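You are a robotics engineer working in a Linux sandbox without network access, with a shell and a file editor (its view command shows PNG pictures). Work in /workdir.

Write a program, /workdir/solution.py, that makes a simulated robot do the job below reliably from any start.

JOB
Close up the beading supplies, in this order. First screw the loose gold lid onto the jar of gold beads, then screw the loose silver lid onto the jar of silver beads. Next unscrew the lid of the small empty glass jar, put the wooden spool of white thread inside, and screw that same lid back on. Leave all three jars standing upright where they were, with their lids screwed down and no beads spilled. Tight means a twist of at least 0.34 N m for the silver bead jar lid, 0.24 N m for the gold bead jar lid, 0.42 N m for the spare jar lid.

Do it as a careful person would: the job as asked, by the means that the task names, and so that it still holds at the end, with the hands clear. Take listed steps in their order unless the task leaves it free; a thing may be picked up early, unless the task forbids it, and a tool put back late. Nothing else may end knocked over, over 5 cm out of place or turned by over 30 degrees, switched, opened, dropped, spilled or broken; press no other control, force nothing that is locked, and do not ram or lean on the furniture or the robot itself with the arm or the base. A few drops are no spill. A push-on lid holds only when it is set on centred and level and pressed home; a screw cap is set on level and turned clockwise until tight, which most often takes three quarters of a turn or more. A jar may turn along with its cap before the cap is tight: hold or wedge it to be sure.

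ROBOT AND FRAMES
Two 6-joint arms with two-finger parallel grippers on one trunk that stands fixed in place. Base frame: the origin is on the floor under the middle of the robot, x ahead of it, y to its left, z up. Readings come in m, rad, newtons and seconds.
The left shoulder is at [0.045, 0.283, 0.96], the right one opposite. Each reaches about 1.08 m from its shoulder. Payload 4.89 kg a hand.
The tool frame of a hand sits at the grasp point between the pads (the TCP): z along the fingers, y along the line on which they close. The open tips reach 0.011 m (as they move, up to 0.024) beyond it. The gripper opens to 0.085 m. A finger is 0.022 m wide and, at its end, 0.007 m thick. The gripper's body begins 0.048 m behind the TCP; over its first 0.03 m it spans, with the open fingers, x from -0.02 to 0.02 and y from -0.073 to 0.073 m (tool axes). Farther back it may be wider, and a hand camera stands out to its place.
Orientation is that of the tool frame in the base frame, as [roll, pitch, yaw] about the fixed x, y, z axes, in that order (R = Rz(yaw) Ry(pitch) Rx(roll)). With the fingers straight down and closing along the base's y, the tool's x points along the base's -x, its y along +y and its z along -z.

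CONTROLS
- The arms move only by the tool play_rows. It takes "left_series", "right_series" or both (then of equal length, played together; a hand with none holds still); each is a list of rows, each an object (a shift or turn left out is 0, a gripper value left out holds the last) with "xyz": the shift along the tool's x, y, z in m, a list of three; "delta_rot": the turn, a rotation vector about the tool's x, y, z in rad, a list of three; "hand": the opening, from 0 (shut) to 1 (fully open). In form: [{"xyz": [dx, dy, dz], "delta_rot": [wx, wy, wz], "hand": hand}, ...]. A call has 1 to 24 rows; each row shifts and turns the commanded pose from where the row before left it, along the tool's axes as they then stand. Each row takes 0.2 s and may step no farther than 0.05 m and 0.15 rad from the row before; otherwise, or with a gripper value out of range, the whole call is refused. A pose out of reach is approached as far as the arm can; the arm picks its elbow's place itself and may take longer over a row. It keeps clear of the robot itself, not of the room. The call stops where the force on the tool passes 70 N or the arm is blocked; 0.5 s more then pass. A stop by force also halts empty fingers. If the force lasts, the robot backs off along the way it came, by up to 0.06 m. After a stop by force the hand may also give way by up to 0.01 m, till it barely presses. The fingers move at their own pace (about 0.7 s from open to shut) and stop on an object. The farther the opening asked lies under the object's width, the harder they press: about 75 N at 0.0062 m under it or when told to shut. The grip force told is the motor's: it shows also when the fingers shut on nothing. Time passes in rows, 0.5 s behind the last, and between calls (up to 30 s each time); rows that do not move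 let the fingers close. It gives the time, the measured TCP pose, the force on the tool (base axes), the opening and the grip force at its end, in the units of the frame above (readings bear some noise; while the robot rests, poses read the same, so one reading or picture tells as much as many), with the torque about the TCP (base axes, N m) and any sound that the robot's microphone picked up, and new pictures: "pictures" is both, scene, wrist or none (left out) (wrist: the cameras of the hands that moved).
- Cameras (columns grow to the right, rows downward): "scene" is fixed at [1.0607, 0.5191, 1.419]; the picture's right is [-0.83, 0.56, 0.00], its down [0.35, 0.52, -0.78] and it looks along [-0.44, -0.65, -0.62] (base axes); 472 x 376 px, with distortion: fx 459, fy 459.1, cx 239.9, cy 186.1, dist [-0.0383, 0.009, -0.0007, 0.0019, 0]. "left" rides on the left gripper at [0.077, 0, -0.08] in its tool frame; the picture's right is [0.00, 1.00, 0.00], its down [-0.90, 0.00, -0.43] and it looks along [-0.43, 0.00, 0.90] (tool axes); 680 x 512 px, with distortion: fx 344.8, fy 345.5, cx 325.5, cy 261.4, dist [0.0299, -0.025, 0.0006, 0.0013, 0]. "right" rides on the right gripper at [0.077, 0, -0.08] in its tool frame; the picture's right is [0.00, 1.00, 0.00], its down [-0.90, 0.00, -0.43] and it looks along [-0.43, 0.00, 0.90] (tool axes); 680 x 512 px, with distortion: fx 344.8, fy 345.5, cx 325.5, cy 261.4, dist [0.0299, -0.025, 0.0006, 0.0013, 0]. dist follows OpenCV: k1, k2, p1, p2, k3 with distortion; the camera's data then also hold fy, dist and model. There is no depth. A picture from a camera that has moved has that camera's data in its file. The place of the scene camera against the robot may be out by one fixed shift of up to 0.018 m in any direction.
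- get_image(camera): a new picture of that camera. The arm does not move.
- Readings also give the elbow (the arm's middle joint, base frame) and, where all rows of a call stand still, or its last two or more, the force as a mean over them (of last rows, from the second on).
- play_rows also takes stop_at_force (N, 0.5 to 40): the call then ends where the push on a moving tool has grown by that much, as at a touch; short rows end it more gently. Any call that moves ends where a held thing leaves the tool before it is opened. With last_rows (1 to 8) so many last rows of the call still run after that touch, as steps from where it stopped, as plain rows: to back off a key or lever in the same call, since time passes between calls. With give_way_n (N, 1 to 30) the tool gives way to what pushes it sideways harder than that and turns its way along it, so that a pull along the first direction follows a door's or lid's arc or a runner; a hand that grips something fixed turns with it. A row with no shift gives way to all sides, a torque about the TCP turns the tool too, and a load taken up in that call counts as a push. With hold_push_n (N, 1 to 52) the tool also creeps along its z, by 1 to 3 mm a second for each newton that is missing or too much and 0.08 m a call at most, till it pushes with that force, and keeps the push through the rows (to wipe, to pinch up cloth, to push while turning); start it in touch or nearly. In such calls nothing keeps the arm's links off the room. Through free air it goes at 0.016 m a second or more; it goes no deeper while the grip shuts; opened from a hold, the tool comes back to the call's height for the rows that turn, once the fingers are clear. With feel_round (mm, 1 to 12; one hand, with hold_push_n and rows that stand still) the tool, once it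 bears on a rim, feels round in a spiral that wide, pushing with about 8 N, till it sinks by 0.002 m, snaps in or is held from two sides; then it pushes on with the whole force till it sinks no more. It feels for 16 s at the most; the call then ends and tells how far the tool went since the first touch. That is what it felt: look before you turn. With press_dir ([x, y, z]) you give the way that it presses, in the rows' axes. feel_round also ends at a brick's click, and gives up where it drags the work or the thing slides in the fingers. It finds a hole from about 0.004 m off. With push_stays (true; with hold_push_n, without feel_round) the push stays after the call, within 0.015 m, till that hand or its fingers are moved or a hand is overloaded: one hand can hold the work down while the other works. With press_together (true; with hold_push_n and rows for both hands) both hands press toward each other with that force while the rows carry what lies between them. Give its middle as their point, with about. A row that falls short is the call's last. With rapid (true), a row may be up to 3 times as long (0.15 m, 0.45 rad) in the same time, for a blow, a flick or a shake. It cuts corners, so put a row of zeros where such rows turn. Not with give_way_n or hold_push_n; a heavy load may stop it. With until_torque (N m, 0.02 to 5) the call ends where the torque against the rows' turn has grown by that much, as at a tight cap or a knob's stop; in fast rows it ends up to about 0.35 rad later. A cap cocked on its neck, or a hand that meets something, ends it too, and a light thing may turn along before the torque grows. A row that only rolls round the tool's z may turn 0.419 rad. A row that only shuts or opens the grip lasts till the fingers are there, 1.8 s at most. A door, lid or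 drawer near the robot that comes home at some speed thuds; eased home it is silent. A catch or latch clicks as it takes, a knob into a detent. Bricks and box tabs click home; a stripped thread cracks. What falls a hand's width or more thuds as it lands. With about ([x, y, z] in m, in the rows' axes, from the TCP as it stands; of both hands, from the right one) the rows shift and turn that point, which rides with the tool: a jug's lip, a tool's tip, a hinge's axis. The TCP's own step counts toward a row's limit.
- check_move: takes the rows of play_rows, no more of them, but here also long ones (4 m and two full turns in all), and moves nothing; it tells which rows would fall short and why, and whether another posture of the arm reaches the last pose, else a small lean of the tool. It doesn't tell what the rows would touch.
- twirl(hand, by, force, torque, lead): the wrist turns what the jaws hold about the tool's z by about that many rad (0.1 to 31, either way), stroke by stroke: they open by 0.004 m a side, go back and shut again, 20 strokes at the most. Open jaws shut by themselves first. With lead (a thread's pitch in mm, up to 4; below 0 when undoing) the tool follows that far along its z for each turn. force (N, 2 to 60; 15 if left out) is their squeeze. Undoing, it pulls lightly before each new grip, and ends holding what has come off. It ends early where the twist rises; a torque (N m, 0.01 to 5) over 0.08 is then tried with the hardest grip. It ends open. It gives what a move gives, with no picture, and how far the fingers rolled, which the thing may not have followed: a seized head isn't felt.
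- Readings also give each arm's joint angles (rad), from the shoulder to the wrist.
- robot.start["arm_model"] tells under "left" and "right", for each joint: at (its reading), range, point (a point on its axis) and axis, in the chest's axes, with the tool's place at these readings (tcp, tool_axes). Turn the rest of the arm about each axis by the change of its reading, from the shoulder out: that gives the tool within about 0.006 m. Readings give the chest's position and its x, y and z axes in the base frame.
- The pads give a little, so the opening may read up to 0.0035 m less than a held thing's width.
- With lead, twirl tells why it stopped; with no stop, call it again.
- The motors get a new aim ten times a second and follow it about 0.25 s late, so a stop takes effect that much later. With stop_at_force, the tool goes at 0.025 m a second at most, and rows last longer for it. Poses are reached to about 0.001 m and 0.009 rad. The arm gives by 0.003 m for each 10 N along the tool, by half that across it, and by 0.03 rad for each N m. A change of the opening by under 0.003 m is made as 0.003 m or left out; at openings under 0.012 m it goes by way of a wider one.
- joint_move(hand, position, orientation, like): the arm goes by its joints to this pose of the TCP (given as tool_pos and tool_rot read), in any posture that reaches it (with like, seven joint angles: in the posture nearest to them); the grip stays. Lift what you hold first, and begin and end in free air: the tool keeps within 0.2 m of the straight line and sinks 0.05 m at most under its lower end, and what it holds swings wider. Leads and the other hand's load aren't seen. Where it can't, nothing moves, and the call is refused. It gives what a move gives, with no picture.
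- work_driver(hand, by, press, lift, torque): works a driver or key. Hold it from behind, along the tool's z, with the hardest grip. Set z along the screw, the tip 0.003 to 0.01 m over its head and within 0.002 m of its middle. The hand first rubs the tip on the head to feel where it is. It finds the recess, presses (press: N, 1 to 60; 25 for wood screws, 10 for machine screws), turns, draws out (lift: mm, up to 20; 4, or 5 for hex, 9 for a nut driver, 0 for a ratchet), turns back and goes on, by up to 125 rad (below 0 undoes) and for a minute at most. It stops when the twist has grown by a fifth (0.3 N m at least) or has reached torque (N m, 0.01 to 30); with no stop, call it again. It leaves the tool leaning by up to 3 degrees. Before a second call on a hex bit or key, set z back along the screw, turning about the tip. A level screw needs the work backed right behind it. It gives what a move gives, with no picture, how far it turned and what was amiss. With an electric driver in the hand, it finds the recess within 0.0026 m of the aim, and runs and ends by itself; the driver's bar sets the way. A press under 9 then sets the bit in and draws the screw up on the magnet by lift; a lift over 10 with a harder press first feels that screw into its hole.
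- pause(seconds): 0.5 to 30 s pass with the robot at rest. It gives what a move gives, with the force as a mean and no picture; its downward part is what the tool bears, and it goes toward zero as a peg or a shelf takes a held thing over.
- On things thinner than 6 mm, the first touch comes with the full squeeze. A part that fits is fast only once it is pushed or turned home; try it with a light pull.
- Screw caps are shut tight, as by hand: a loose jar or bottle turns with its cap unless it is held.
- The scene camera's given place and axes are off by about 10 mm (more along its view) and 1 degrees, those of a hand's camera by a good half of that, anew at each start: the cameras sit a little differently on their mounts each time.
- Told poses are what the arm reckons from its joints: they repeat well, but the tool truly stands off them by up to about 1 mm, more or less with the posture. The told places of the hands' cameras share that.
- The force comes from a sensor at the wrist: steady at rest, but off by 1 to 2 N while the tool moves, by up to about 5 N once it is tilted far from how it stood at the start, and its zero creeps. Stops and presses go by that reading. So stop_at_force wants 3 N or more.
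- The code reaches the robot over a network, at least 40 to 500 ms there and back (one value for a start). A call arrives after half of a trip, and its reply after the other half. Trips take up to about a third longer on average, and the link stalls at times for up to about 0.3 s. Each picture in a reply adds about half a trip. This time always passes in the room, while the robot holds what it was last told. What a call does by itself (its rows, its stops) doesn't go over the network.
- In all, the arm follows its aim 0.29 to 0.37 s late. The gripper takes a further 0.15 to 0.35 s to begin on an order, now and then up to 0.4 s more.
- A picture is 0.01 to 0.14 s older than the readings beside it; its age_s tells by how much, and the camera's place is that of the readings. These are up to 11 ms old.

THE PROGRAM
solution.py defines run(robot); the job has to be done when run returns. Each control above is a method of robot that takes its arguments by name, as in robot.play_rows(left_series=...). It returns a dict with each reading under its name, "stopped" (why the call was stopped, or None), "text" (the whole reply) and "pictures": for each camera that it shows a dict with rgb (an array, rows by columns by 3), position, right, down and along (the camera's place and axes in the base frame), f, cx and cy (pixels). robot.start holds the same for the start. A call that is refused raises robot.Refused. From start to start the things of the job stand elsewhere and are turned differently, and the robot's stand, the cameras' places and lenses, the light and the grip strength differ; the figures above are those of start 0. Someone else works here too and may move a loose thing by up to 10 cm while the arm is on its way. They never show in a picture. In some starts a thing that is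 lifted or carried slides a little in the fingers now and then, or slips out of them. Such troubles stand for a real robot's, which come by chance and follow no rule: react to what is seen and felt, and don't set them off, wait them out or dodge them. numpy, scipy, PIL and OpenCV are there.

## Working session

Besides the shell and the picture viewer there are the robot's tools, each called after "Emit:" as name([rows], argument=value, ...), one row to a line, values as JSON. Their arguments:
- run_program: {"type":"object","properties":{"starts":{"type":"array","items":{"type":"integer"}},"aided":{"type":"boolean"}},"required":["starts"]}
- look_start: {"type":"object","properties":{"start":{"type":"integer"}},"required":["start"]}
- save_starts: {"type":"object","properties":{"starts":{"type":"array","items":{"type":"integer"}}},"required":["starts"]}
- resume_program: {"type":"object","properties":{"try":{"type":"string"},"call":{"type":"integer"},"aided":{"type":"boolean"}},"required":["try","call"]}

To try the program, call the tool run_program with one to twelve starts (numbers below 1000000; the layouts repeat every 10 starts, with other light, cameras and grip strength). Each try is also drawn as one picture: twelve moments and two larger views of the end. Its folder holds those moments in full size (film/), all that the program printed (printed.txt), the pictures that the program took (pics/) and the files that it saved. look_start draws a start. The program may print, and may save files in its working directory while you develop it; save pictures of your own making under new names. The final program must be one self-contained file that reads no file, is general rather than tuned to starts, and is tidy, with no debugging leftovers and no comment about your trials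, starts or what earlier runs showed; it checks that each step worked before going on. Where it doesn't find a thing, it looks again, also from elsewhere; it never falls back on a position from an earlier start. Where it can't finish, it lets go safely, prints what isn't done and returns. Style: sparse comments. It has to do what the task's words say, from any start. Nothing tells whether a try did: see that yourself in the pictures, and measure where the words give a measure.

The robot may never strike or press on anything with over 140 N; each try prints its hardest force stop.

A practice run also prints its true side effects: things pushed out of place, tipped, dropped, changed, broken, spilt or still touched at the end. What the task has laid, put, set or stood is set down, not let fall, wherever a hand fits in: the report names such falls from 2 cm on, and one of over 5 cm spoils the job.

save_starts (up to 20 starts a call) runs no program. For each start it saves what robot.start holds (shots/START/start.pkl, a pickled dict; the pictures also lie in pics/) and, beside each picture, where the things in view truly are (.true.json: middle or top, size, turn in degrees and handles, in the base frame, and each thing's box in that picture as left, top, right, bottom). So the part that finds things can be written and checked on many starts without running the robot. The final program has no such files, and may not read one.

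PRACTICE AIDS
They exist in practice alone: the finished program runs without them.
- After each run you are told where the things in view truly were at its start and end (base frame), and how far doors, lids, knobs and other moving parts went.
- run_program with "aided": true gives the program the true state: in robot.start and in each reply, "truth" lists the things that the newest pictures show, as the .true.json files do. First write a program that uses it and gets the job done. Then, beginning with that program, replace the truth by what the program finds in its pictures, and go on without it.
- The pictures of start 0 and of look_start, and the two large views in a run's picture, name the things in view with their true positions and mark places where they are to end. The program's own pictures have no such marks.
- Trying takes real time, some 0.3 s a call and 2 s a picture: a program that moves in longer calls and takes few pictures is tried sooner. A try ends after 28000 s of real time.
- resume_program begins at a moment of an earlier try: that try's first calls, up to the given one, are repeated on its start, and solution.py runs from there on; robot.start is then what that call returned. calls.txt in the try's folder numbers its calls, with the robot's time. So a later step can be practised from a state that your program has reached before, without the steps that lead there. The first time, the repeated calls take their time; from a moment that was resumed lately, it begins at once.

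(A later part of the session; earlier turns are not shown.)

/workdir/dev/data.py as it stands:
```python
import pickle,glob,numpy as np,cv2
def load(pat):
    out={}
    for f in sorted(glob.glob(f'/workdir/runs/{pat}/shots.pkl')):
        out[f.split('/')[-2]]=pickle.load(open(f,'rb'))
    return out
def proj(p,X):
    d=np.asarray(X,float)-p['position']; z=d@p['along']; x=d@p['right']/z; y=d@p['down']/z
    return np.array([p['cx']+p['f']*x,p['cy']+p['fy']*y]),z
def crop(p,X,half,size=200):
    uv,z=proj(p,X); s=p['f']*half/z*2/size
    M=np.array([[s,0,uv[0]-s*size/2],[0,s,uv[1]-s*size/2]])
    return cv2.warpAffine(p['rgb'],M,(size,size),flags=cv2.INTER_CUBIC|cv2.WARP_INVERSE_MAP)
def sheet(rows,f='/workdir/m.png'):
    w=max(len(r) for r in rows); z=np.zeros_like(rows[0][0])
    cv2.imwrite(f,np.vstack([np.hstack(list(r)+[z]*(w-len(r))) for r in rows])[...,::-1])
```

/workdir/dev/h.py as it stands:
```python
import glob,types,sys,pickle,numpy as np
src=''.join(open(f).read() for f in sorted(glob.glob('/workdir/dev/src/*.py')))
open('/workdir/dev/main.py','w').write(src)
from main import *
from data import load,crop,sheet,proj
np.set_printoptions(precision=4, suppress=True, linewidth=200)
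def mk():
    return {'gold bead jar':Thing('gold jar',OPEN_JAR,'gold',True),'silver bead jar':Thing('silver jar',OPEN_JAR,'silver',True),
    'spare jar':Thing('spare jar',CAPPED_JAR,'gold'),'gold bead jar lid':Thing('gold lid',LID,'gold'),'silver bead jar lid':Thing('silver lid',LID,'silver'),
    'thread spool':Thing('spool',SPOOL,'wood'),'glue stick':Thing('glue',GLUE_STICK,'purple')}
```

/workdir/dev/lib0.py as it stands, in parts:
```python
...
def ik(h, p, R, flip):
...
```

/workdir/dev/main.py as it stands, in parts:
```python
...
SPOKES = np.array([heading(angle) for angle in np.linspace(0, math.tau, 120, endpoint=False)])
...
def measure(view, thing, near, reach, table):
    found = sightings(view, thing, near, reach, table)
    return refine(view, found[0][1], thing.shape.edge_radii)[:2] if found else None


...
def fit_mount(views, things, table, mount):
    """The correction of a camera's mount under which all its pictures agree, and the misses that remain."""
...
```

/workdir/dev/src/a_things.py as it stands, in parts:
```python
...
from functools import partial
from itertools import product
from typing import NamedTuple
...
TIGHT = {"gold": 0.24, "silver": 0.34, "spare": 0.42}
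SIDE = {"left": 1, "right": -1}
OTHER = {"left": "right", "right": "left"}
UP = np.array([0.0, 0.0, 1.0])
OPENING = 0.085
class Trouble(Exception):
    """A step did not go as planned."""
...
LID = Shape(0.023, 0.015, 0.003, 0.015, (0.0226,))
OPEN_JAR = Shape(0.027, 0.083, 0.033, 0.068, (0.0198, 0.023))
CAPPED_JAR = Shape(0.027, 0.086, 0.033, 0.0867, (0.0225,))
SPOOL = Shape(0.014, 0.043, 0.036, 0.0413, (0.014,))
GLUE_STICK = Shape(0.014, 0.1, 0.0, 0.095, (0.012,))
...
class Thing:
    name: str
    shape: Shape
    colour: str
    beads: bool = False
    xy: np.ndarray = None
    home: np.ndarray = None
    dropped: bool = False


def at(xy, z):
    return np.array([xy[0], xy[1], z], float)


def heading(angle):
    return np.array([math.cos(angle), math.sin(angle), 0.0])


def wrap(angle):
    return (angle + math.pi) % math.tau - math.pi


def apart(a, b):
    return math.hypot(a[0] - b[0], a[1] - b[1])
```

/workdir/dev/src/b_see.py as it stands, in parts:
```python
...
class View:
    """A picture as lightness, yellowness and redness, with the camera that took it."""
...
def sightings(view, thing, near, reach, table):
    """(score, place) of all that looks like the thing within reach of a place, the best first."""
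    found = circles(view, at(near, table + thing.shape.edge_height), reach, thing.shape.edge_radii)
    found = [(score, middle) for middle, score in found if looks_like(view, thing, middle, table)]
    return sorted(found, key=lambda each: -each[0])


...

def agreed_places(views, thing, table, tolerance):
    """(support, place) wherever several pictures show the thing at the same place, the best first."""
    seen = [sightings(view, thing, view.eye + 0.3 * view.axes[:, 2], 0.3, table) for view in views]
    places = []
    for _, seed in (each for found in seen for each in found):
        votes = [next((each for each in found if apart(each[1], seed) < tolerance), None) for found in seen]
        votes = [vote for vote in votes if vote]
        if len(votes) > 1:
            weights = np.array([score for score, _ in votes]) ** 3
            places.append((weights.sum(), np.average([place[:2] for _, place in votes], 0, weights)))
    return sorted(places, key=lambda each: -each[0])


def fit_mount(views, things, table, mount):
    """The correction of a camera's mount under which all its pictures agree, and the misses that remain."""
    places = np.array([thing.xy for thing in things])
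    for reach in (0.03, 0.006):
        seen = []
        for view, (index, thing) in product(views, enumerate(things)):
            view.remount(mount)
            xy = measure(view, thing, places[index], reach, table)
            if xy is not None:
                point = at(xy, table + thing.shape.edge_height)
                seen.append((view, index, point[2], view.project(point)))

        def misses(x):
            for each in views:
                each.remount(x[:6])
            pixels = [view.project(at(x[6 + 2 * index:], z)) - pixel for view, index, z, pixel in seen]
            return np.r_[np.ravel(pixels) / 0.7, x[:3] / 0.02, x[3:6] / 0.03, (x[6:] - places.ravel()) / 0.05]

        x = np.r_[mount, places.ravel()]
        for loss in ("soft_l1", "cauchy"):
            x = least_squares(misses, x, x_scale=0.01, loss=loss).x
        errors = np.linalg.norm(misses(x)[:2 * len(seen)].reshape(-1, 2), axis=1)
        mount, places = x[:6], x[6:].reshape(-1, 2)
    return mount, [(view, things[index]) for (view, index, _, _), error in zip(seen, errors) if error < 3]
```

```bash
cd /workdir/dev; python3 - <<'E'
f='src/a_things.py'; s=open(f).read()
s=s.replace('0.083, 0.033,','0.083, 0.028,').replace('0.086, 0.033,','0.086, 0.028,').replace('0.043, 0.036,','0.042, 0.035,')
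s=s.replace('''    dropped: bool = False
''','''    dropped: bool = False
    turned: float = 0.0
''')
open(f,'w').write(s)
f='src/b_see.py'; s=open(f).read()
a=s.index('def agreed_places'); b=s.index('def fit_mount')
s=s[:a]+'''def agreed_places(views, thing, table, tolerance, near=None):
    """The places at which several pictures show the thing, the likeliest first."""
    seen = [sightings(view, thing, view.eye + 0.3 * view.axes[:, 2], 0.3, table) if near is None
            else sightings(view, thing, near, tolerance, table) for view in views]
    places = []
    for _, seed in chain(*seen):
        votes = [next((each for each in found if apart(each[1], seed) < tolerance), None) for found in seen]
        scores, points = zip(*filter(None, votes))
        support = np.prod(sorted([*scores, 0.4, 0.4])[-3:])
        if len(scores) > 1 and support > 0.1:
            places.append((support, np.average(points, 0, np.array(scores) ** 4)[:2]))
    return [place for _, place in sorted(places, key=lambda each: -each[0])]


'''+s[b:]
open(f,'w').write(s)
f='src/a_things.py'; s=open(f).read()
s=s.replace('from itertools import product','from itertools import chain, product'); open(f,'w').write(s)
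E
cat > src/c_arm.py <<'E'


# The arms

SIDEWAYS = 1.31
ROLL_RANGE = 2.95


class Pose(NamedTuple):
    """A tool pose that closes level. At yaw 0 the camera is on the robot's side; tilt raises it."""
    point: np.ndarray
    yaw: float = 0.0
    tilt: float = 0.0

    @property
    def axes(self):
        ahead, cos, sin = heading(self.yaw), math.cos(self.tilt), math.sin(self.tilt)
        return np.array([sin * UP - cos * ahead, heading(self.yaw + math.pi / 2), -sin * ahead - cos * UP]).T

    @property
    def sideways(self):
        return self.tilt > 1.15

    def shifted(self, by):
        return self._replace(point=self.point + by)

    def at_height(self, z):
        return self._replace(point=at(self.point, z))

    def way_to(self, goal, count):
        return [Pose(*(a + (b - a) * share for a, b in zip(self, goal))) for share in np.linspace(0, 1, count + 1)]


def finger_length(opening):
    """How far the fingertips reach beyond the TCP."""
    return np.interp(opening, [0.028, 0.046, 0.06, 0.085], [0.0238, 0.0217, 0.0185, 0.011])


def arm_base(hand):
    return np.array([0.06, 0.42 * SIDE[hand], 0.96])


def arm_azimuth(hand, wrist):
    x, y, _ = wrist - arm_base(hand)
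    return math.atan2(y, x) + SIDE[hand] * math.asin(min(1.0, 0.134 / math.hypot(x, y)))


def posture(hand, pose):
    """Joint angles and a chain of points from wrist to elbow, or None. A sideways hand has its wrist flipped."""
    across, _, along = pose.axes.T
    side, flip = SIDE[hand], 1 if pose.sideways else -1
    wrist = pose.point - 0.242 * along
    azimuth = arm_azimuth(hand, wrist)
    out, left = heading(azimuth), heading(azimuth + math.pi / 2)
    link = flip * np.cross(left, along)
    bend = np.linalg.norm(link)
    link /= max(bend, 1e-6)
    knuckle = wrist - 0.1 * link
    reach, rise = (knuckle - arm_base(hand)) @ out, (knuckle - arm_base(hand))[2]
    if not 0.25 < math.hypot(reach, rise) < 0.8 or bend < 0.42:
        return None
    elbow = math.acos((reach ** 2 + rise ** 2 - 0.425 ** 2 - 0.392 ** 2) / (2 * 0.425 * 0.392))
    shoulder = math.atan2(reach, rise) - math.atan2(0.392 * math.sin(elbow), 0.425 + 0.392 * math.cos(elbow))
    roll = -side * math.atan2(np.cross(-link, across) @ along, -link @ across)
    if abs(roll) > ROLL_RANGE + 0.01 or (abs(pose.yaw - azimuth) > math.pi and not pose.sideways):
        return None
    angles = [-side * azimuth, shoulder, 0.0, elbow, shoulder + elbow + math.atan2(link[2], link @ out),
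              math.atan2(-flip * bend, -side * along @ left), roll]
    top = arm_base(hand) + 0.425 * (math.sin(shoulder) * out + math.cos(shoulder) * UP)
    return angles, np.vstack([wrist, np.linspace(knuckle, knuckle + 0.134 * side * left, 3)[:2],
                              np.linspace(knuckle + 0.134 * side * left, top, 6)])


def hand_balls(pose, opening):
    """Balls (x, y, z, radius) that cover the hand; the first four are the fingertips."""
    half, tip = opening / 2, finger_length(opening)
    balls = [(x, side * (half + 0.004), tip - 0.006, 0.006) for x in (-0.005, 0.005) for side in (-1, 1)]
    for side in (-1, 1):
        balls += [(0, side * (half + 0.006), tip - 0.024, 0.012), (0, side * (half + 0.013), -0.033, 0.016),
                  (0, side * 0.052, -0.064, 0.022)]
    balls += [(0, 0, -0.08, 0.03), (0, 0, -0.115, 0.04), (0, 0, -0.155, 0.042), (0, 0, -0.2, 0.045),
              (0.077, 0, -0.088, 0.022), (0.05, 0, -0.12, 0.02), (-0.045, 0, -0.11, 0.016)]
    balls = np.array(balls)
    balls[:, :3] = pose.point + balls[:, :3] @ pose.axes.T
    return balls


def arm_balls(hand, pose, opening):
    found = posture(hand, pose)
    return found and np.vstack([hand_balls(pose, opening), np.c_[found[1], np.full(len(found[1]), 0.055)]])


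class Arm:
    def __init__(self, robot, hand):
        self.robot, self.hand = robot, hand
        self.mount = np.zeros(6)
        self.load = None
        self.pose = Pose(np.zeros(3))
        self.read(robot.start)

    def read(self, reply):
        point, turn, self.force, self.torque, self.width = (
            reply[f"{self.hand}_{name}"] for name in ("tool_pos", "tool_rot", "force", "ft_torque", "grip_width"))
        self.axes = axes = Rotation.from_euler("xyz", turn).as_matrix()
        yaw = self.pose.yaw + wrap(math.atan2(-axes[0, 1], axes[1, 1]) - self.pose.yaw)
        self.pose = Pose(np.array(point, float), yaw, math.atan2(axes[2, 0], -axes[2, 2]))

    def play(self, rows, may_stop=False, **options):
        """Plays rows and checks that the load is still there. Returns whether they were stopped."""
        for first in range(0, len(rows), 24):
            reply = self.robot.play_rows(**{f"{self.hand}_series": rows[first:first + 24]}, **options)
            self.read(reply)
            if self.load and (self.width < 2 * self.load.shape.radius - 0.004
                              or "left the tool" in (reply["stopped"] or "")):
                lost, self.load = self.load, None
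                lost.dropped = True
                raise Trouble(f"the {lost.name} slipped out of the fingers")
            if reply["stopped"] and may_stop:
                return True
            if reply["stopped"]:
                raise Trouble(f"the {self.hand} arm was stopped: {reply['stopped']}")
        return False

    def move(self, goal, step=0.04, turn=0.14, opening=None, **options):
        start = self.pose
        count = math.ceil(max(np.linalg.norm(goal.point - start.point) / step, 1,
                              math.hypot(goal.yaw - start.yaw, goal.tilt - start.tilt) / turn))
        rows, point, axes = [], start.point, self.axes
        for pose in start.way_to(goal, count)[1:]:
            rows.append({"xyz": (axes.T @ (pose.point - point)).tolist(),
                         "delta_rot": Rotation.from_matrix(axes.T @ pose.axes).as_rotvec().tolist()})
            point, axes = pose.point, pose.axes
        if opening is not None:
            rows[0]["hand"] = opening / OPENING
        stopped = False
        for first in range(0, count, 24):
            stopped = stopped or self.play(rows[first:first + 24], **options)
        if not stopped and np.linalg.norm(self.pose.point - goal.point) > 0.015:
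            raise Trouble(f"the {self.hand} arm fell short of its aim")
        return stopped

    def creep(self, goal):
        """A slow move that nothing should touch."""
        self.move(goal, step=0.01, stop_at_force=7)

    def touch(self, z):
        """Sinks until something is felt, to z at most. Returns whether something was."""
        return self.move(self.pose.at_height(z), step=0.002, stop_at_force=3.5, may_stop=True)

    def grip(self, opening):
        self.play([{"hand": opening / OPENING}])

    def swing(self, goal):
        self.pose = goal
        self.read(self.robot.joint_move(hand=self.hand, position=goal.point.tolist(), like=posture(self.hand, goal)[0],
                                        orientation=Rotation.from_matrix(goal.axes).as_euler("xyz").tolist()))

    def look(self):
        return View(self.hand, self.robot.get_image(camera=self.hand)["pictures"][self.hand], self.mount)
E
cat > src/d_plan.py <<'E'


# Planning

MARGIN = 0.008
PINCH_DEPTH = 0.01
CLOSED_LID_BASE = 0.0715
YAWS = np.arange(-3.6, 3.61, 0.2)


class Carry(NamedTuple):
    hand: str
    pick: Pose
    put: Pose
    lift: float


class Station(NamedTuple):
    """How two hands work on a jar: one holds it from the side, the other turns the lid between two yaws."""
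    top: str
    hold: Pose
    balls: np.ndarray
    first_yaw: float
    last_yaw: float


def open_width(thing):
    return 2 * thing.shape.radius + 0.018


def gap(balls, others):
    distances = np.linalg.norm(balls[:, None, :3] - others[:, :3], axis=-1)
    return (distances - balls[:, 3:] - others[:, 3]).min()


class Desk:
    """What stands where, and where hands and things fit."""

    def __init__(self, things):
        self.things = things
        self.height = 0.75
        self.spots = []
        self.back = math.inf

    def standing(self, *but):
        return [thing for thing in self.things if thing.xy is not None and thing not in but]

    def mark_out(self):
        """Things are set down only on the patch of table that the supplies span."""
        places = np.array([thing.xy for thing in self.standing()])
        low, high = places.min(0), places.max(0)
        self.spots = [np.array(xy) for xy in product(np.arange(low[0], high[0] + 0.02, 0.02),
                                                     np.arange(low[1] - 0.04, high[1] + 0.06, 0.02))]

    def free_spots(self, thing, near, space=0.03):
        free = [xy for xy in self.spots if all(apart(xy, other.xy) > thing.shape.radius + other.shape.radius + space
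                                               for other in self.standing(thing))]
        return sorted(free, key=lambda xy: apart(xy, near))

    def grasp(self, shape, xy, yaw, tilt=0.0, base=0.0):
        """The pose in which the pads pinch a shape with their lowest corner at its grip height."""
        pose, length = Pose(np.zeros(3), yaw, tilt), finger_length(2 * shape.radius)
        rise = shape.grip_height + PINCH_DEPTH * math.cos(tilt) + 0.011 * abs(math.sin(tilt))
        return pose.shifted(at(xy, self.height + base + rise) - (length - PINCH_DEPTH) * pose.axes[:, 2])

    def lid_pose(self, xy, yaw):
        return self.grasp(LID, xy, yaw, base=CLOSED_LID_BASE)

    def above(self, pose, load=None):
        """The pose raised so that the hand and its load pass over everything."""
        balls = hand_balls(pose, 0.0)
        lowest = (balls[:, 2] - balls[:, 3]).min() - (load.shape.grip_height if load else 0)
        return pose.shifted((self.height + GLUE_STICK.height + 0.018 - lowest) * UP)

    def standoff(self, thing, grasp):
        """Just clear of the thing's top, with all of the top in the camera's view."""
        rise = thing.shape.height - thing.shape.grip_height + 0.014
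        return grasp.shifted(rise * UP - 0.03 * at(grasp.axes[:, 2], 0))

    def room_for(self, balls, *but):
        """The least gap between the balls and the things, or the clutter behind them."""
        x, y, z, radius = balls.T
        gaps = [np.hypot(np.maximum(np.hypot(x - thing.xy[0], y - thing.xy[1]) - thing.shape.radius, 0),
                         np.maximum(z - self.height - thing.shape.height, 0)) for thing in self.standing(*but)]
        back = max(thing.xy[0] for thing in self.standing()) + 0.09
        gaps.append(np.hypot(np.maximum(back - x, 0), np.maximum(z - self.height - 0.06, 0)))
        return (np.min(gaps, 0) - radius).min()

    def room(self, hand, poses, opening, *but, avoid=None):
        """The least gap round an arm in these poses; negative if it cannot take one of them."""
        least = math.inf
        for pose in poses:
            balls = arm_balls(hand, pose, opening)
            if balls is None or (balls[10:, 2] - balls[10:, 3]).min() < self.height + 0.004:
                return -1.0
            least = min(least, self.room_for(balls, *but), math.inf if avoid is None else gap(balls, avoid))
            if least < MARGIN:
                break
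        return least

    def grasp_room(self, hand, thing, grasp, *but, avoid=None):
        standoff = self.standoff(thing, grasp)
        poses = [grasp, standoff.at_height(grasp.point[2]), self.above(standoff, thing)]
        return self.room(hand, poses, open_width(thing), thing, *but, avoid=avoid)

    def lift_needed(self, thing, pick, put):
        balls = np.vstack([hand_balls(pick, 2 * thing.shape.radius),
                           [*thing.xy, self.height + thing.shape.radius, thing.shape.radius]])
        way = np.linspace(0, 1, 25)[:, None] * (put.point - pick.point)
        for lift in (0.006, 0.025, 0.055):
            low = [other for other in self.standing() if other.shape.height < lift - MARGIN]
            swept = (balls + np.c_[way + lift * UP, np.zeros(len(way))][:, None]).reshape(-1, 4)
            feet = np.c_[thing.xy + way[:, :2], np.full((len(way), 2), (self.height, thing.shape.radius))]
            if min(self.room_for(swept, thing), self.room_for(feet, thing, *low)) > MARGIN:
                return lift
        return GLUE_STICK.height + 0.018

    def carry(self, thing, goal):
        """The lowest and roomiest way to take a thing straight to a goal, tilting the hand only for reach."""
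        for tilts in ((0.0,), (-0.35, 0.35), (-0.6, 0.6)):
            options = []
            for hand, yaw, tilt in product(SIDE, YAWS, tilts):
                pick, put = (self.grasp(thing.shape, xy, yaw, tilt) for xy in (thing.xy, goal))
                room = self.grasp_room(hand, thing, pick)
                if room > MARGIN and (room := min(room, self.grasp_room(hand, thing, put))) > MARGIN:
                    lift = self.lift_needed(thing, pick, put)
                    options.append((lift - min(room, 0.025) + 0.001 * abs(yaw), Carry(hand, pick, put, lift)))
            if options:
                return min(options, key=lambda each: each[0])[1]
        return None

    def stations(self, jar, xy, *but):
        """All ways to work on a jar at xy, the best first."""
        options = []
        for top, slant in product(SIDE, np.arange(-0.3, 1.41, 0.1)):
            azimuth = arm_azimuth(top, at(xy, 0))
            hold = self.grasp(jar.shape, xy, math.pi + SIDE[top] * slant, SIDEWAYS)
            middle = azimuth + wrap(hold.yaw - azimuth)
            first, last = min(middle + 0.7, azimuth + ROLL_RANGE), max(middle - 0.7, azimuth - ROLL_RANGE)
            strokes = [self.lid_pose(xy, yaw) for yaw in (first, last)]
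            if not posture(top, self.above(strokes[0], jar)):
                continue
            room = self.grasp_room(OTHER[top], jar, hold, *but)
            if room > MARGIN:
                balls = arm_balls(OTHER[top], hold, 2 * jar.shape.radius)
                if self.room(top, strokes, 0.056, jar, *but, avoid=balls) > MARGIN:
                    options.append((min(room, 0.03) + 0.01 * (first - last), Station(top, hold, balls, first, last)))
        return [station for _, station in sorted(options, key=lambda each: -each[0])]

    def lid_grasp(self, station, jar, jar_xy, lid, xy):
        """A grasp on a lid at xy from which the top hand gets to the held jar, or None."""
        if self.room_for(station.balls, jar, lid) < 0 or gap(station.balls, np.array([[*xy, self.height, 0.03]])) < 0:
            return None
        over_jar = self.above(self.lid_pose(jar_xy, station.first_yaw), lid)
        options = []
        for yaw in YAWS:
            grasp = self.grasp(LID, xy, yaw)
            room = self.grasp_room(station.top, lid, grasp, avoid=station.balls)
            if room > MARGIN:
                options.append((min(room, 0.025) - 0.002 * abs(yaw - station.first_yaw), grasp))
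        for _, grasp in sorted(options, key=lambda each: -each[0]):
            over_lid = self.above(grasp, lid)
            way = rest_pose(station.top).way_to(over_lid, 6) + over_lid.way_to(over_jar, 12)
            if self.room(station.top, way, open_width(lid), avoid=station.balls) > MARGIN:
                return grasp
        return None

    def top_grasp(self, hand, thing, xy):
        grasps = [self.grasp(thing.shape, xy, yaw) for yaw in YAWS]
        rooms = [min(self.grasp_room(hand, thing, grasp), 0.025) - 0.0005 * abs(grasp.yaw) for grasp in grasps]
        return grasps[np.argmax(rooms)] if max(rooms) > MARGIN else None


def rest_pose(hand, sideways=False):
    side = SIDE[hand]
    if sideways:
        return Pose(np.array([0.64, 0.42 * side, 1.05]), math.pi - 0.5 * side, SIDEWAYS)
    return Pose(np.array([0.56, 0.52 * side, 1.05]))
E
cat > t.py <<'E'
from h import *
import json,time
import lib0
for h in SIDE:
    for P in (rest_pose(h),rest_pose(h,True),Pose(np.array([0.75,0.1*SIDE[h],0.8]),1.0,0.5)):
        print(np.array(posture(h,P)[0]),np.array(lib0.ik(h,P.point,P.axes,P.sideways)))
def layout(i):
    tr={}
    for c in ('scene','left','right'):
        t=json.load(open(f'/workdir/shots/{i}/pics/000_{c}.true.json')); t=t.get('things',t) if isinstance(t,dict) else t
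        for x in t: tr[x['name']]=x
    return tr
L={}
for i in range(20):
    for n,t in layout(i).items():
        if n in mk(): L.setdefault(i%10,{})[n]=np.array(t['centre'][:2])
for k,ps in load('007*').items():
    for n in mk(): L[int(k[-1])].setdefault(n,np.array(ps[0]['truth'][n]['centre'][:2]))
for i in L: print(i,[n for n in mk() if n not in L[i]])
pickle.dump(L,open('layouts.pkl','wb'))
E
python3 t.py
```

```text
[-0.4633  0.0262  0.      1.7837  1.8099  1.5708 -0.4633] [-0.4633  0.0262  0.      1.7837  1.8099  1.5708 -0.4633]
[-0.6402  0.1753  0.      1.8778 -0.0865 -0.4991 -0.5115] [-0.6402  0.1753  0.      1.8778 -0.0865 -0.4991 -0.5115]
[0.1157 0.8988 0.     1.1747 1.8378 1.1256 1.0621] [0.1157 0.8988 0.     1.1747 1.8378 1.1256 1.0621]
[-0.4633  0.0262  0.      1.7837  1.8099  1.5708 -0.4633] [-0.4633  0.0262  0.      1.7837  1.8099  1.5708 -0.4633]
[-0.6402  0.1753  0.      1.8778 -0.0865 -0.4991 -0.5115] [-0.6402  0.1753  0.      1.8778 -0.0865 -0.4991 -0.5115]
[ 0.3503  1.1032  0.      0.7237  1.4166  1.8651 -0.5881] [ 0.3503  1.1032  0.      0.7237  1.4166  1.8651 -0.5881]
0 []
1 []
2 []
3 []
4 []
5 []
6 []
7 []
8 []
9 ['gold bead jar lid']
```

```bash
cd /workdir/dev; cat >> src/d_plan.py <<'E'
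E
cat > t.py <<'E'
from h import *
import time
L=pickle.load(open('layouts.pkl','rb')); L[9]['gold bead jar lid']=L[9]['silver bead jar lid']+[0,0.2]; pickle.dump(L,open('layouts.pkl','wb'))
for i in range(10):
    T=mk()
    for n,t in T.items(): t.xy=L[i][n].copy()
    d=Desk(list(T.values())); d.mark_out(); print('layout',i,len(d.spots))
    for jn,ln in (('gold bead jar','gold bead jar lid'),('silver bead jar','silver bead jar lid'),('spare jar',None)):
        t0=time.time(); jar=T[jn]; lid=T.get(ln); home=jar.xy
        for xy in [jar.xy]+d.free_spots(jar,jar.xy):
            st=d.stations(jar,xy,lid)
            if st:
                c=None
                if xy is jar.xy: break
                c=d.carry(jar,xy)
                if c and c.lift<0.03: break
        else: print('NONE'); continue
        jar.xy=xy
        s=f'  {jn[:6]} {home} shift {apart(xy,home):.3f} {(c.hand,round(c.pick.yaw,1),c.pick.tilt,c.lift) if c else ""} n={len(st)}'
        if lid:
            for k in st:
                g=d.lid_grasp(k,jar,xy,lid,lid.xy)
                if g: break
            s+=f' lid {round(g.yaw,1) if g else "RELAY"}'; lid.xy=None
        else: k=st[0]; s+=f' spool {[bool(d.top_grasp(h,T["thread spool"],T["thread spool"].xy)) for h in SIDE]}'
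        print(s,k.top,f'az {k.hold.yaw-math.pi:.1f} stroke {k.first_yaw-k.last_yaw:.2f} {time.time()-t0:.1f}s'); jar.xy=home
E
python3 t.py
```

```text
layout 0 407
  gold b [ 0.706 -0.158] shift 0.000  n=30 lid -2.0 left az 0.4 stroke 1.40 0.1s
  silver [ 0.887 -0.289] shift 0.100 ('right', np.float64(0.0), 0.0, 0.006) n=1 lid 2.2 right az -0.7 stroke 1.32 0.5s
  spare  [0.8   0.218] shift 0.000  n=2 spool [True, True] left az 0.2 stroke 0.80 0.1s
layout 1 288
  gold b [0.858 0.019] shift 0.028 ('left', np.float64(0.0), -0.35, 0.006) n=1 lid RELAY left az -0.3 stroke 0.51 0.3s
  silver [ 0.776 -0.171] shift 0.000  n=10 lid 2.8 right az -0.4 stroke 1.07 0.1s
  spare  [0.8   0.203] shift 0.000  n=12 spool [True, True] left az 0.8 stroke 1.40 0.1s
layout 2 360
  gold b [ 0.701 -0.047] shift 0.000  n=31 lid 3.0 right az -0.6 stroke 1.40 0.2s
  silver [ 0.702 -0.493] shift 0.140 ('right', np.float64(0.0), 0.0, 0.025) n=8 lid 2.6 right az -1.0 stroke 1.40 0.4s
  spare  [0.8   0.083] shift 0.000  n=5 spool [False, True] left az 0.0 stroke 0.77 0.1s
layout 3 252
  gold b [ 0.828 -0.037] shift 0.000  n=5 lid RELAY right az -0.1 stroke 0.91 0.1s
  silver [0.749 0.09 ] shift 0.000  n=31 lid 3.0 right az -0.5 stroke 1.40 0.1s
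  spare  [0.8   0.289] shift 0.000  n=2 spool [True, False] left az 0.8 stroke 1.30 0.1s
layout 4 324
  gold b [0.859 0.104] shift 0.000  n=11 lid RELAY left az 0.1 stroke 0.83 0.2s
  silver [ 0.845 -0.114] shift 0.000  n=13 lid 2.8 right az -0.7 stroke 1.40 0.1s
  spare  [0.8   0.208] shift 0.000  n=8 spool [True, False] left az 0.6 stroke 1.21 0.1s
layout 5 352
  gold b [0.734 0.088] shift 0.000  n=31 lid 2.6 right az -0.5 stroke 1.40 0.2s
  silver [ 0.793 -0.358] shift 0.044 ('right', np.float64(0.0), 0.0, 0.006) n=1 lid RELAY right az -0.8 stroke 1.23 0.3s
  spare  [0.8   0.283] shift 0.000  n=3 spool [True, False] left az 0.7 stroke 1.21 0.1s
layout 6 324
  gold b [ 0.891 -0.199] shift 0.050 ('right', np.float64(0.0), 0.0, 0.006) n=2 lid 1.4 right az -0.5 stroke 1.09 0.3s
  silver [ 0.857 -0.4  ] shift 0.119 ('right', np.float64(0.0), 0.0, 0.006) n=3 lid 2.6 right az -0.9 stroke 1.36 0.9s
  spare  [0.8   0.018] shift 0.000  n=15 spool [True, True] right az -0.1 stroke 0.99 0.1s
layout 7 360
  gold b [ 0.837 -0.115] shift 0.000  n=8 lid RELAY right az -0.6 stroke 1.32 0.2s
  silver [0.714 0.076] shift 0.000  n=31 lid 3.0 right az -0.5 stroke 1.40 0.2s
  spare  [0.719 0.25 ] shift 0.000  n=10 spool [True, False] left az 0.3 stroke 0.86 0.1s
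layout 8 396
  gold b [ 0.883 -0.01 ] shift 0.114 ('left', np.float64(1.6), 0.35, 0.006) n=3 lid 2.0 right az -0.4 stroke 1.34 0.6s
  silver [ 0.774 -0.02 ] shift 0.000  n=32 lid 2.8 right az -0.6 stroke 1.40 0.2s
  spare  [0.8   0.183] shift 0.000  n=10 spool [True, False] left az 0.8 stroke 1.40 0.1s
layout 9 360
  gold b [ 0.672 -0.086] shift 0.000  n=30 lid -2.0 left az 0.4 stroke 1.40 0.1s
  silver [ 0.833 -0.122] shift 0.000  n=4 lid 2.6 right az -1.2 stroke 1.40 0.1s
  spare  [0.75  0.306] shift 0.000  n=6 spool [True, True] left az 0.9 stroke 1.38 0.1s
```

```bash
cd /workdir/dev; cat > src/e_job.py <<'E'


# The job

SURVEY_YS = (0.56, 0.4, 0.24, 0.08)
# Yaw, shift in the tool's x and y, and height of the views that a camera's mount is worked out from.
MOUNT_VIEWS = ((-1.2, -0.05, 0.1, 0.22), (-1.7, 0, 0, 0.15), (0, 0, 0, 0.15), (1.7, 0, 0, 0.15),
               (1.2, -0.05, -0.1, 0.22), (0, 0.05, 0, 0.25))
TWIST_FACTOR = 1.7


class Job:
    def __init__(self, robot):
        self.robot = robot
        self.arms = {hand: Arm(robot, hand) for hand in SIDE}
        self.jars = {"gold": Thing("jar of gold beads", OPEN_JAR, "gold", beads=True),
                     "silver": Thing("jar of silver beads", OPEN_JAR, "silver", beads=True),
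                     "spare": Thing("spare jar", CAPPED_JAR, "gold")}
        self.lids = {"gold": Thing("gold lid", LID, "gold"), "silver": Thing("silver lid", LID, "silver"),
                     "spare": Thing("spare jar's lid", LID, "gold")}
        self.spool = Thing("spool", SPOOL, "wood")
        self.desk = Desk([*self.jars.values(), self.spool, self.lids["gold"], self.lids["silver"],
                          Thing("glue stick", GLUE_STICK, "purple")])
        self.calibrated = set()
        self.views = []

    # Looking

    def survey(self):
        """Finds all things afresh; looks from a second row of places if one is missing."""
        self.views = []
        for x, z, yaw in ((0.735, 0.28, 0.0), (0.79, 0.24, 0.45)):
            for hand, arm in self.arms.items():
                for y in SURVEY_YS:
                    self.travel(arm, Pose(np.array([x, y * SIDE[hand], self.desk.height + z]), -yaw * SIDE[hand]),
                                OPENING)
                    self.views.append(arm.look())
                self.rest(arm)
            self.locate()
            if len(self.desk.standing()) == len(self.desk.things):
                break

    def locate(self):
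        desk, tolerance = self.desk, 0.008 if len(self.calibrated) == 2 else 0.025
        for thing in desk.standing():
            thing.xy = next(iter(agreed_places(self.views, thing, desk.height, tolerance, thing.xy)), None)
        for thing in desk.things:
            if thing.xy is None:
                thing.watched = True
                thing.xy = next((xy for xy in agreed_places(self.views, thing, desk.height, tolerance)
                                 if all(apart(xy, other.xy) > 0.03 for other in desk.standing())), None)

    def sight(self, arm, thing):
        """Measures the thing's place from close by, and checks that nothing near it has been moved."""
        view, desk = arm.look(), self.desk
        xy = measure(view, thing, thing.xy, 0.007, desk.height)
        if xy is None:
            raise Trouble(f"the {thing.name} is not where it was")
        thing.xy = xy
        for other in desk.standing(thing):
            if other.watched and apart(other.xy, xy) < 0.25:
                found = sightings(view, other, other.xy, 0.11, desk.height)
                strays = [score for score, place in found if all(apart(place, each.xy) > 0.02 for each in desk.standing())]
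                if (max(strays, default=0) > (0.52 if other.shape is OPEN_JAR else 0.75)
                        and all(apart(place, other.xy) > 0.02 for _, place in found)):
                    other.watched = False
                    raise Trouble(f"the {other.name} seems to have been moved")

    def get_bearings(self):
        """Finds the things, feels the table's height and works out how the cameras sit."""
        desk = self.desk
        if not self.views:
            self.survey()
        self.require(*self.jars.values())
        if not desk.spots:
            desk.mark_out()
        if not self.calibrated:
            spots = desk.free_spots(self.spool, (0, 0), space=0.045)
            if spots and (z := self.probe(spots[0], 0.02, -0.02)) is not None:
                desk.height = z
        for arm in self.arms.values():
            if arm.hand not in self.calibrated:
                self.calibrate(arm)
        self.locate()

    def calibrate(self, arm):
        desk = self.desk
        things = [thing for thing in desk.standing() if thing.shape is not GLUE_STICK]
        for target in sorted(things, key=lambda thing: sum(apart(thing.xy, other.xy) for other in things)):
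            azimuth = arm_azimuth(arm.hand, at(target.xy, 0))
            poses = [Pose(at(target.xy, desk.height + z), azimuth + yaw) for yaw, _, _, z in MOUNT_VIEWS]
            poses = [pose.shifted(pose.axes @ [x, y, 0]) for pose, (_, x, y, _) in zip(poses, MOUNT_VIEWS)]
            if all(posture(arm.hand, pose) for pose in poses):
                break
        else:
            raise Trouble(f"there is nothing in the {arm.hand} arm's reach")
        views = []
        for pose in poses:
            self.travel(arm, pose)
            views.append(arm.look())
        self.rest(arm)
        earlier = [view for view in self.views if view.hand == arm.hand]
        mount, agreeing = fit_mount(views + earlier, things, desk.height, arm.mount)
        if max(sum((view, thing) in agreeing for view in views) for thing in things) < 5:
            raise Trouble(f"the {arm.hand} camera's pictures disagree")
        arm.mount = mount
        self.calibrated.add(arm.hand)

    def probe(self, xy, high, low):
        """The height at which the shut fingers feel something at xy, between two heights over the table."""
        desk = self.desk
        tip = Pose(at(xy, desk.height + finger_length(0.0)))
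        room, hand, pose = max(((desk.room(hand, [pose, desk.above(pose)], 0.0, *desk.at_place(xy)), hand, pose)
                                for hand in SIDE for pose in (tip._replace(yaw=yaw) for yaw in YAWS)),
                               key=lambda each: min(each[0], 0.03) - 0.001 * abs(each[2].yaw))
        if room < MARGIN:
            return None
        arm = self.arms[hand]
        self.travel(arm, pose, 0.0)
        arm.creep(pose.shifted(high * UP))
        felt = arm.touch(pose.point[2] + low)
        z = arm.pose.point[2] - finger_length(0.0)
        self.rest(arm)
        return z if felt else None

    @staticmethod
    def require(*things):
        for thing in things:
            if thing.xy is None:
                raise Trouble(f"the {thing.name} was not found")

    # Handling

    def travel(self, arm, goal, opening=None):
        """Rises clear of everything and goes to the goal, or to above it if it is low."""
        start, over = self.desk.above(arm.pose, arm.load), self.desk.above(goal, arm.load)
        if arm.pose.point[2] < start.point[2] - 0.004:
            arm.move(start, step=0.025)
        arm.move(goal if goal.point[2] > over.point[2] else over, opening=opening)

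    def rest(self, arm, sideways=False):
        self.travel(arm, rest_pose(arm.hand, arm.pose.sideways))
        if arm.pose.sideways != sideways:
            arm.swing(rest_pose(arm.hand, sideways))

    def take(self, arm, thing, grasp, squeeze=0.006):
        """Looks twice on the way down and closes on the thing. Returns the pose in which it was taken."""
        standoff, planned = self.desk.standoff(thing, grasp), thing.xy
        self.travel(arm, standoff, open_width(thing))
        self.sight(arm, thing)
        arm.creep(standoff.shifted(at(thing.xy - planned, 0)))
        self.sight(arm, thing)
        standoff, grasp = (pose.shifted(at(thing.xy - planned, 0)) for pose in (standoff, grasp))
        if grasp.tilt:
            arm.creep(standoff.at_height(grasp.point[2]))
        arm.creep(grasp)
        arm.close_on(thing, squeeze)
        arm.load, arm.origin = thing, grasp
        return grasp

    def set_down(self, arm, pose):
        arm.creep(pose.shifted(min(0.012, arm.pose.point[2] - pose.point[2]) * UP))
        if not arm.touch(pose.point[2] - 0.006):
            raise Trouble(f"there is no table under the {arm.load.name}")
        arm.release()

    def carry(self, thing, goal, plan):
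        arm = self.arms[plan.hand]
        grasp = self.take(arm, thing, plan.pick)
        if thing in self.jars.values() and thing.home is None:
            thing.home = thing.xy
        arm.move(grasp.shifted(plan.lift * UP), step=0.01)
        arm.move(plan.put.shifted(plan.lift * UP), step=0.015)
        self.set_down(arm, plan.put)
        thing.xy = goal
        self.rest(arm)

    def bring(self, thing, suits):
        """Takes a thing to the nearest free spot that suits."""
        for xy in self.desk.free_spots(thing, thing.xy):
            if suits(xy) and (plan := self.desk.carry(thing, xy)):
                return self.carry(thing, xy, plan)
        raise Trouble(f"there is no way to bring the {thing.name} within reach")

    def put_back(self, jar):
        if jar.home is None:
            return
        self.require(jar)
        if apart(jar.xy, jar.home) > 0.008:
            for xy in [jar.home] + [jar.home + r * spoke[:2] for r in (0.01, 0.02) for spoke in SPOKES[::15]]:
                foot = np.array([[*xy, self.desk.height, jar.shape.radius]])
                if self.desk.room_for(foot, jar) > MARGIN and (plan := self.desk.carry(jar, xy)):
                    self.carry(jar, xy, plan)
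                    break
            else:
                raise Trouble(f"there is no way to put the {jar.name} back")
        jar.home = None

    def withdraw(self):
        """Puts down what is in the air, and takes both hands to rest, the upper one first."""
        for arm in sorted(self.arms.values(), key=lambda arm: arm.pose.sideways):
            if arm.load and not arm.pose.sideways:
                if arm.pose.point[2] > arm.origin.point[2] + 0.03:
                    self.travel(arm, arm.origin)
                self.set_down(arm, arm.pose.at_height(arm.origin.point[2]))
            arm.release()
            self.rest(arm)

    # Lids

    def stage(self, jar, lid, lid_is_on):
        """A station at the jar and a grasp for its lid on the table; shifts the jar or the lid if need be."""
        desk = self.desk

        def plan(xy, lid_places):
            stations = desk.stations(jar, xy, lid)
            for lid_xy, station in product(lid_places, stations):
                if grasp := desk.lid_grasp(station, jar, xy, lid, lid_xy):
                    return station, grasp, lid_xy
            return None

        if not desk.stations(jar, jar.xy, lid):
            options = []
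            for xy in desk.free_spots(jar, jar.xy):
                cost = apart(xy, jar.xy)
                if options and cost > min(each[0] for each in options):
                    break
                if len(desk.stations(jar, xy, lid)) > 2 and (carry := desk.carry(jar, xy)):
                    cost += 3 * carry.lift + (0 if lid_is_on or plan(xy, [lid.xy]) else 0.08)
                    options.append((cost, xy, carry))
            if not options:
                raise Trouble(f"there is no place to work on the {jar.name}")
            self.carry(jar, *min(options, key=lambda each: each[0])[1:])
        if lid_is_on:
            found = plan(jar.xy, desk.free_spots(lid, jar.xy, space=0.045))
        else:
            if not plan(jar.xy, [lid.xy]):
                self.bring(lid, lambda xy: apart(xy, jar.xy) > 0.11 and plan(jar.xy, [xy]))
            found = plan(jar.xy, [lid.xy])
        if not found:
            raise Trouble(f"there is no room round the {jar.name}")
        return found

    def hold(self, jar, station, by_way_of):
        """One hand holds the jar; the other comes over it and measures where it then stands."""
        holder, top = self.arms[OTHER[station.top]], self.arms[station.top]
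        self.rest(holder, sideways=True)
        self.take(holder, jar, station.hold, squeeze=0.02)
        over = self.desk.lid_pose(jar.xy, station.first_yaw)
        self.travel(top, by_way_of, open_width(self.lids["gold"]))
        self.travel(top, over)
        top.creep(over.shifted(0.03 * UP))
        self.sight(top, jar)
        return top

    def let_go(self, station, by_way_of):
        top, holder = self.arms[station.top], self.arms[OTHER[station.top]]
        top.release()
        self.travel(top, by_way_of)
        self.rest(top)
        holder.release()
        self.rest(holder)

    def regrip(self, arm, jar, yaw):
        """Takes the lid on the jar anew. Returns what the twist reads with the fingers open."""
        arm.grip(2 * LID.radius + 0.008)
        arm.move(self.desk.lid_pose(jar.xy, yaw), step=0.01, turn=0.3)
        zero = arm.torque[2]
        arm.close_on(jar, 0.02, LID)
        return zero

    @staticmethod
    def stroke(arm, jar, last_yaw):
        """Turns the lid clockwise under a light push. Returns whether it began to bind."""
        start = arm.pose.yaw
        count = max(1, math.ceil((start - last_yaw) / 0.08))
        binds = arm.play([{"delta_rot": [0, 0, (start - last_yaw) / count]}] * count, may_stop=True,
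                         hold_push_n=6, until_torque=0.14)
        jar.turned += start - arm.pose.yaw
        return binds

    @staticmethod
    def is_fast(arm):
        """Whether the lid in the fingers holds against a light pull."""
        start = arm.pose
        fast = arm.move(start.shifted(0.013 * UP), step=0.002, stop_at_force=9, may_stop=True)
        if fast:
            arm.move(start)
        return fast

    def start_thread(self, arm, jar, lid, station, offset):
        """Sets the lid over the neck and turns it until it holds."""
        seat = self.desk.lid_pose(jar.xy, station.first_yaw).shifted(0.0025 * UP)
        seat = seat.shifted(-offset * seat.axes[:, 0])
        for _ in range(3):
            self.travel(arm, seat)
            arm.creep(seat.shifted(0.02 * UP))
            if not arm.touch(seat.point[2] - 0.005):
                raise Trouble(f"the {lid.name} did not meet its jar")
            if arm.pose.point[2] > seat.point[2] + 0.0045:
                arm.play([{}] * 6, may_stop=True, hold_push_n=10, feel_round=4)
            jar.turned = 0.0
            self.stroke(arm, jar, station.last_yaw)
            if self.is_fast(arm):
                arm.load, jar.shape = None, CAPPED_JAR
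                return self.desk.things.remove(lid)
        raise Trouble(f"the {lid.name} does not catch the thread")

    def tighten(self, arm, jar, station, twist):
        for _ in range(18):
            zero = self.regrip(arm, jar, station.first_yaw)
            if self.stroke(arm, jar, station.last_yaw):
                while arm.torque[2] - zero < twist and arm.pose.yaw > station.last_yaw + 0.04:
                    arm.play([{"delta_rot": [0, 0, 0.04]}, {}, {}])
                if arm.torque[2] - zero >= twist:
                    return
        raise Trouble(f"the lid of the {jar.name} does not get tight")

    def close(self, name):
        jar, lid = self.jars[name], self.lids[name]
        self.require(jar)
        lid_is_on = jar.shape is CAPPED_JAR
        if not lid_is_on:
            self.require(lid)
        station, grasp, _ = self.stage(jar, lid, lid_is_on)
        top = self.hold(jar, station, grasp)
        if not lid_is_on:
            self.take(top, lid, grasp)
            offset = at(lid.xy - top.pose.point[:2], 0) @ top.axes[:, 0]
            self.start_thread(top, jar, lid, station, offset)
        self.tighten(top, jar, station, TWIST_FACTOR * TIGHT[name])
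        self.let_go(station, grasp)

    def open_spare(self):
        jar, lid = self.jars["spare"], self.lids["spare"]
        if jar.shape is OPEN_JAR:
            return
        self.require(jar)
        station, parking, xy = self.stage(jar, lid, True)
        top = self.hold(jar, station, parking)
        sweep = station.first_yaw - station.last_yaw
        count = math.ceil(sweep / 0.07)
        for strokes in range(1, 18):
            self.regrip(top, jar, station.last_yaw)
            top.play([{"delta_rot": [0, 0, -sweep / count], "xyz": [0, 0, -0.0006 * sweep / count]}] * count)
            if strokes * sweep > 4.0 and not self.is_fast(top):
                break
        else:
            raise Trouble("the spare jar's lid does not come off")
        top.load, top.origin, lid.xy, jar.shape = lid, parking, xy, OPEN_JAR
        self.desk.things.append(lid)
        self.travel(top, parking)
        self.set_down(top, parking)
        self.let_go(station, parking)

    # The spool

    def stow_spool(self):
        desk, jar, spool = self.desk, self.jars["spare"], self.spool
        self.require(jar, spool)

        def plan(xy):
            for hand in SIDE:
                grasp = desk.top_grasp(hand, spool, xy)
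                if grasp and (drop := desk.drop_pose(hand, jar, grasp.yaw)):
                    return self.arms[hand], grasp, drop
            return None

        if not plan(spool.xy):
            self.bring(spool, plan)
        arm, grasp, drop = plan(spool.xy)
        self.take(arm, spool, grasp, squeeze=0.004)
        self.travel(arm, drop)
        self.sight(arm, jar)
        drop = drop._replace(point=at(jar.xy, drop.point[2]))
        arm.move(drop.at_height(arm.pose.point[2]))
        arm.creep(drop)
        arm.release()
        desk.things.remove(spool)
        self.rest(arm)

    def attempt(self, step):
        for _ in range(6):
            try:
                step()
                return True
            except (Trouble, self.robot.Refused) as trouble:
                print(f"Looking again: {trouble}.")
            for _ in range(2):
                with suppress(Trouble, self.robot.Refused):
                    self.withdraw()
                    self.survey()
                    break
        return False


def run(robot):
    job = Job(robot)
    jars = job.jars
    steps = {"find the supplies": job.get_bearings,
             "screw the gold lid on": partial(job.close, "gold"),
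             "stand the jar of gold beads where it was": partial(job.put_back, jars["gold"]),
             "screw the silver lid on": partial(job.close, "silver"),
             "stand the jar of silver beads where it was": partial(job.put_back, jars["silver"]),
             "unscrew the spare jar": job.open_spare,
             "put the spool in": job.stow_spool,
             "screw the spare jar's lid back on": partial(job.close, "spare"),
             "stand the spare jar where it was": partial(job.put_back, jars["spare"])}
    for index, step in enumerate(steps.values()):
        if not job.attempt(step):
            print("Not done: " + "; ".join(list(steps)[index:]) + ".")
            return
    print("All three jars are closed.")
E
python3 - <<'E'
f='src/a_things.py'; s=open(f).read()
s=s.replace("    dropped: bool = False\n","    watched: bool = True\n    dropped: bool = False\n"); open(f,'w').write(s)
f='src/c_arm.py'; s=open(f).read()
s=s.replace("        self.load = None\n        self.pose","        self.load = self.origin = None\n        self.pose")
s=s.replace('''    def swing(''','''    def close_on(self, thing, squeeze, shape=None):
        width = 2 * (shape or thing.shape).radius
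        self.grip(width - squeeze)
        if not width - 0.0035 < self.width < width + 0.003:
            raise Trouble(f"the fingers did not close on the {thing.name}")

    def release(self):
        self.load = None
        self.grip(min(OPENING, self.width + 0.016))

    def swing(''')
open(f,'w').write(s)
f='src/d_plan.py'; s=open(f).read()
s=s.replace('''    def mark_out(''','''    def at_place(self, xy):
        return [thing for thing in self.standing() if apart(thing.xy, xy) < thing.shape.radius]

    def mark_out(''')
s=s.replace("        self.back = math.inf\n","")
s=s.replace('''

def rest_pose''','''
    def drop_pose(self, hand, jar, near_yaw):
        """The spool hangs deep in the jar, with the fingertips just over the rim that they cannot pass."""
        point = at(jar.xy, self.height + jar.shape.height + 0.0015 + finger_length(2 * SPOOL.radius))
        poses = (Pose(point, yaw) for yaw in sorted(YAWS, key=lambda yaw: abs(yaw - near_yaw)))
        return next((pose for pose in poses
                     if self.room(hand, [pose, pose.shifted(0.07 * UP)], 0.046, jar) > MARGIN), None)


def rest_pose''')
open(f,'w').write(s)
E
cat > dbg.py <<'E'


# ---- dev only ----
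import pickle, traceback
np.set_printoptions(precision=4, suppress=True, linewidth=200)
LOG = open('log.txt', 'w'); SHOTS = []; TRUTH = {}; NOW = {'t': 0, 'n': 0}
def log(*a): print(*a, file=LOG, flush=True)
def T(*names):
    return {n: (np.round(TRUTH[n]['centre'], 4).tolist(), TRUTH[n].get('yaw'), TRUTH[n].get('tilt')) for n in TRUTH if any(k in n for k in names)}
class Spy:
    def __init__(s, robot): s.r = robot; s.start = robot.start; s.Refused = robot.Refused
    def __getattr__(s, name):
        f = getattr(s.r, name)
        def call(**kw):
            NOW['n'] += 1
            try: rep = f(**kw)
            except s.Refused as e: log('   REFUSED', name, e); raise
            t = rep.get('truth')
            if t:
                for x in (t.get('things', t) if isinstance(t, dict) else t): TRUTH[x['name']] = x
            if name == 'get_image':
                p = dict(rep['pictures'][kw['camera']]); p.update(cam=kw['camera'], truth=dict(TRUTH), n=NOW['n'], tag=NOW.get('in'))
                p['rgb'] = cv2.imencode('.png', np.asarray(p['rgb']))[1]; SHOTS.append(p); log(f"   #{NOW['n']} image {len(SHOTS)-1} {kw['camera']}")
            else:
                h = kw.get('hand') or ('left' if 'left_series' in kw else 'right'); NOW['t'] = rep['time_s']
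                opt = {k: v for k, v in kw.items() if k in ('stop_at_force', 'hold_push_n', 'feel_round', 'until_torque')}
                R = Rotation.from_euler('xyz', rep[h + '_tool_rot']).as_matrix()
                extra = [l for l in rep['text'].split('\n') if not l.startswith(('left_', 'right_', 'chest', 'time_s', 'right joints', 'left joints', 'taken'))]
                log(f"   #{NOW['n']} {rep['time_s']:.0f}s {h[0]} {name[:4]}{len(kw.get(h + '_series', []))} {list(opt.values())} p={np.array(rep[h+'_tool_pos'])} yaw={math.atan2(-R[0,1],R[1,1]):.2f} F={rep[h+'_force']} Mz={rep[h+'_ft_torque'][2]} w={rep[h+'_grip_width']}", rep['stopped'] or '', extra if opt.get('feel_round') or 'heard' in rep['text'] or 'sound' in rep['text'] else '')
            return rep
        return call
def _wrap(name):
    f = getattr(Job, name)
    def g(self, *a, **k):
        log(f'>{name}', [getattr(x, 'name', getattr(x, 'hand', x if isinstance(x, str) else '')) for x in a]); NOW['in'] = name + ':' + ','.join(x.name for x in a if isinstance(x, Thing))
        try: r = f(self, *a, **k)
        except Trouble as e: log(f'!{name}', e); raise
        if name == 'locate': log('  ', {t.name: None if t.xy is None else np.round(t.xy, 4).tolist() for t in self.desk.things}, self.desk.height)
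        if name == 'sight': log('  ', a[1].xy, [(n, v) for n, v in T('jar', 'spool').items() if apart(v[0], a[1].xy) < 0.02])
        if name == 'calibrate': log('  ', a[0].mount)
        if name == 'stage': log('  ', r[0].top, r[0].hold, r[0].first_yaw, r[0].last_yaw, r[1])
        if name == 'tighten': log('   turned', a[1].turned)
        return r
    setattr(Job, name, g)
for _n in ('survey', 'locate', 'sight', 'calibrate', 'probe', 'take', 'set_down', 'carry', 'withdraw', 'stage', 'hold', 'let_go', 'start_thread', 'tighten', 'close', 'open_spare', 'stow_spool', 'put_back', 'right_lid', 'right_spool', 'quarter_turn'):
    if hasattr(Job, _n): _wrap(_n)
_run = run
def run(robot):
    try: (globals().get('experiment') or _run)(Spy(robot))
    finally:
        pickle.dump(SHOTS, open('shots.pkl', 'wb')); print('calls', NOW['n'], 'time', NOW['t'])
E
cat > mk.sh <<'E'
#!/bin/bash
cd /workdir/dev; cat src/*.py > main.py
case "$1" in final) cp main.py ../solution.py;; "") cat main.py dbg.py > ../solution.py;; *) cat main.py dbg.py "$1" > ../solution.py;; esac
python3 -m pyflakes main.py 2>/dev/null; python3 -m py_compile ../solution.py; wc -l main.py
E
chmod +x mk.sh; ./mk.sh
```

```text
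1008 main.py
```

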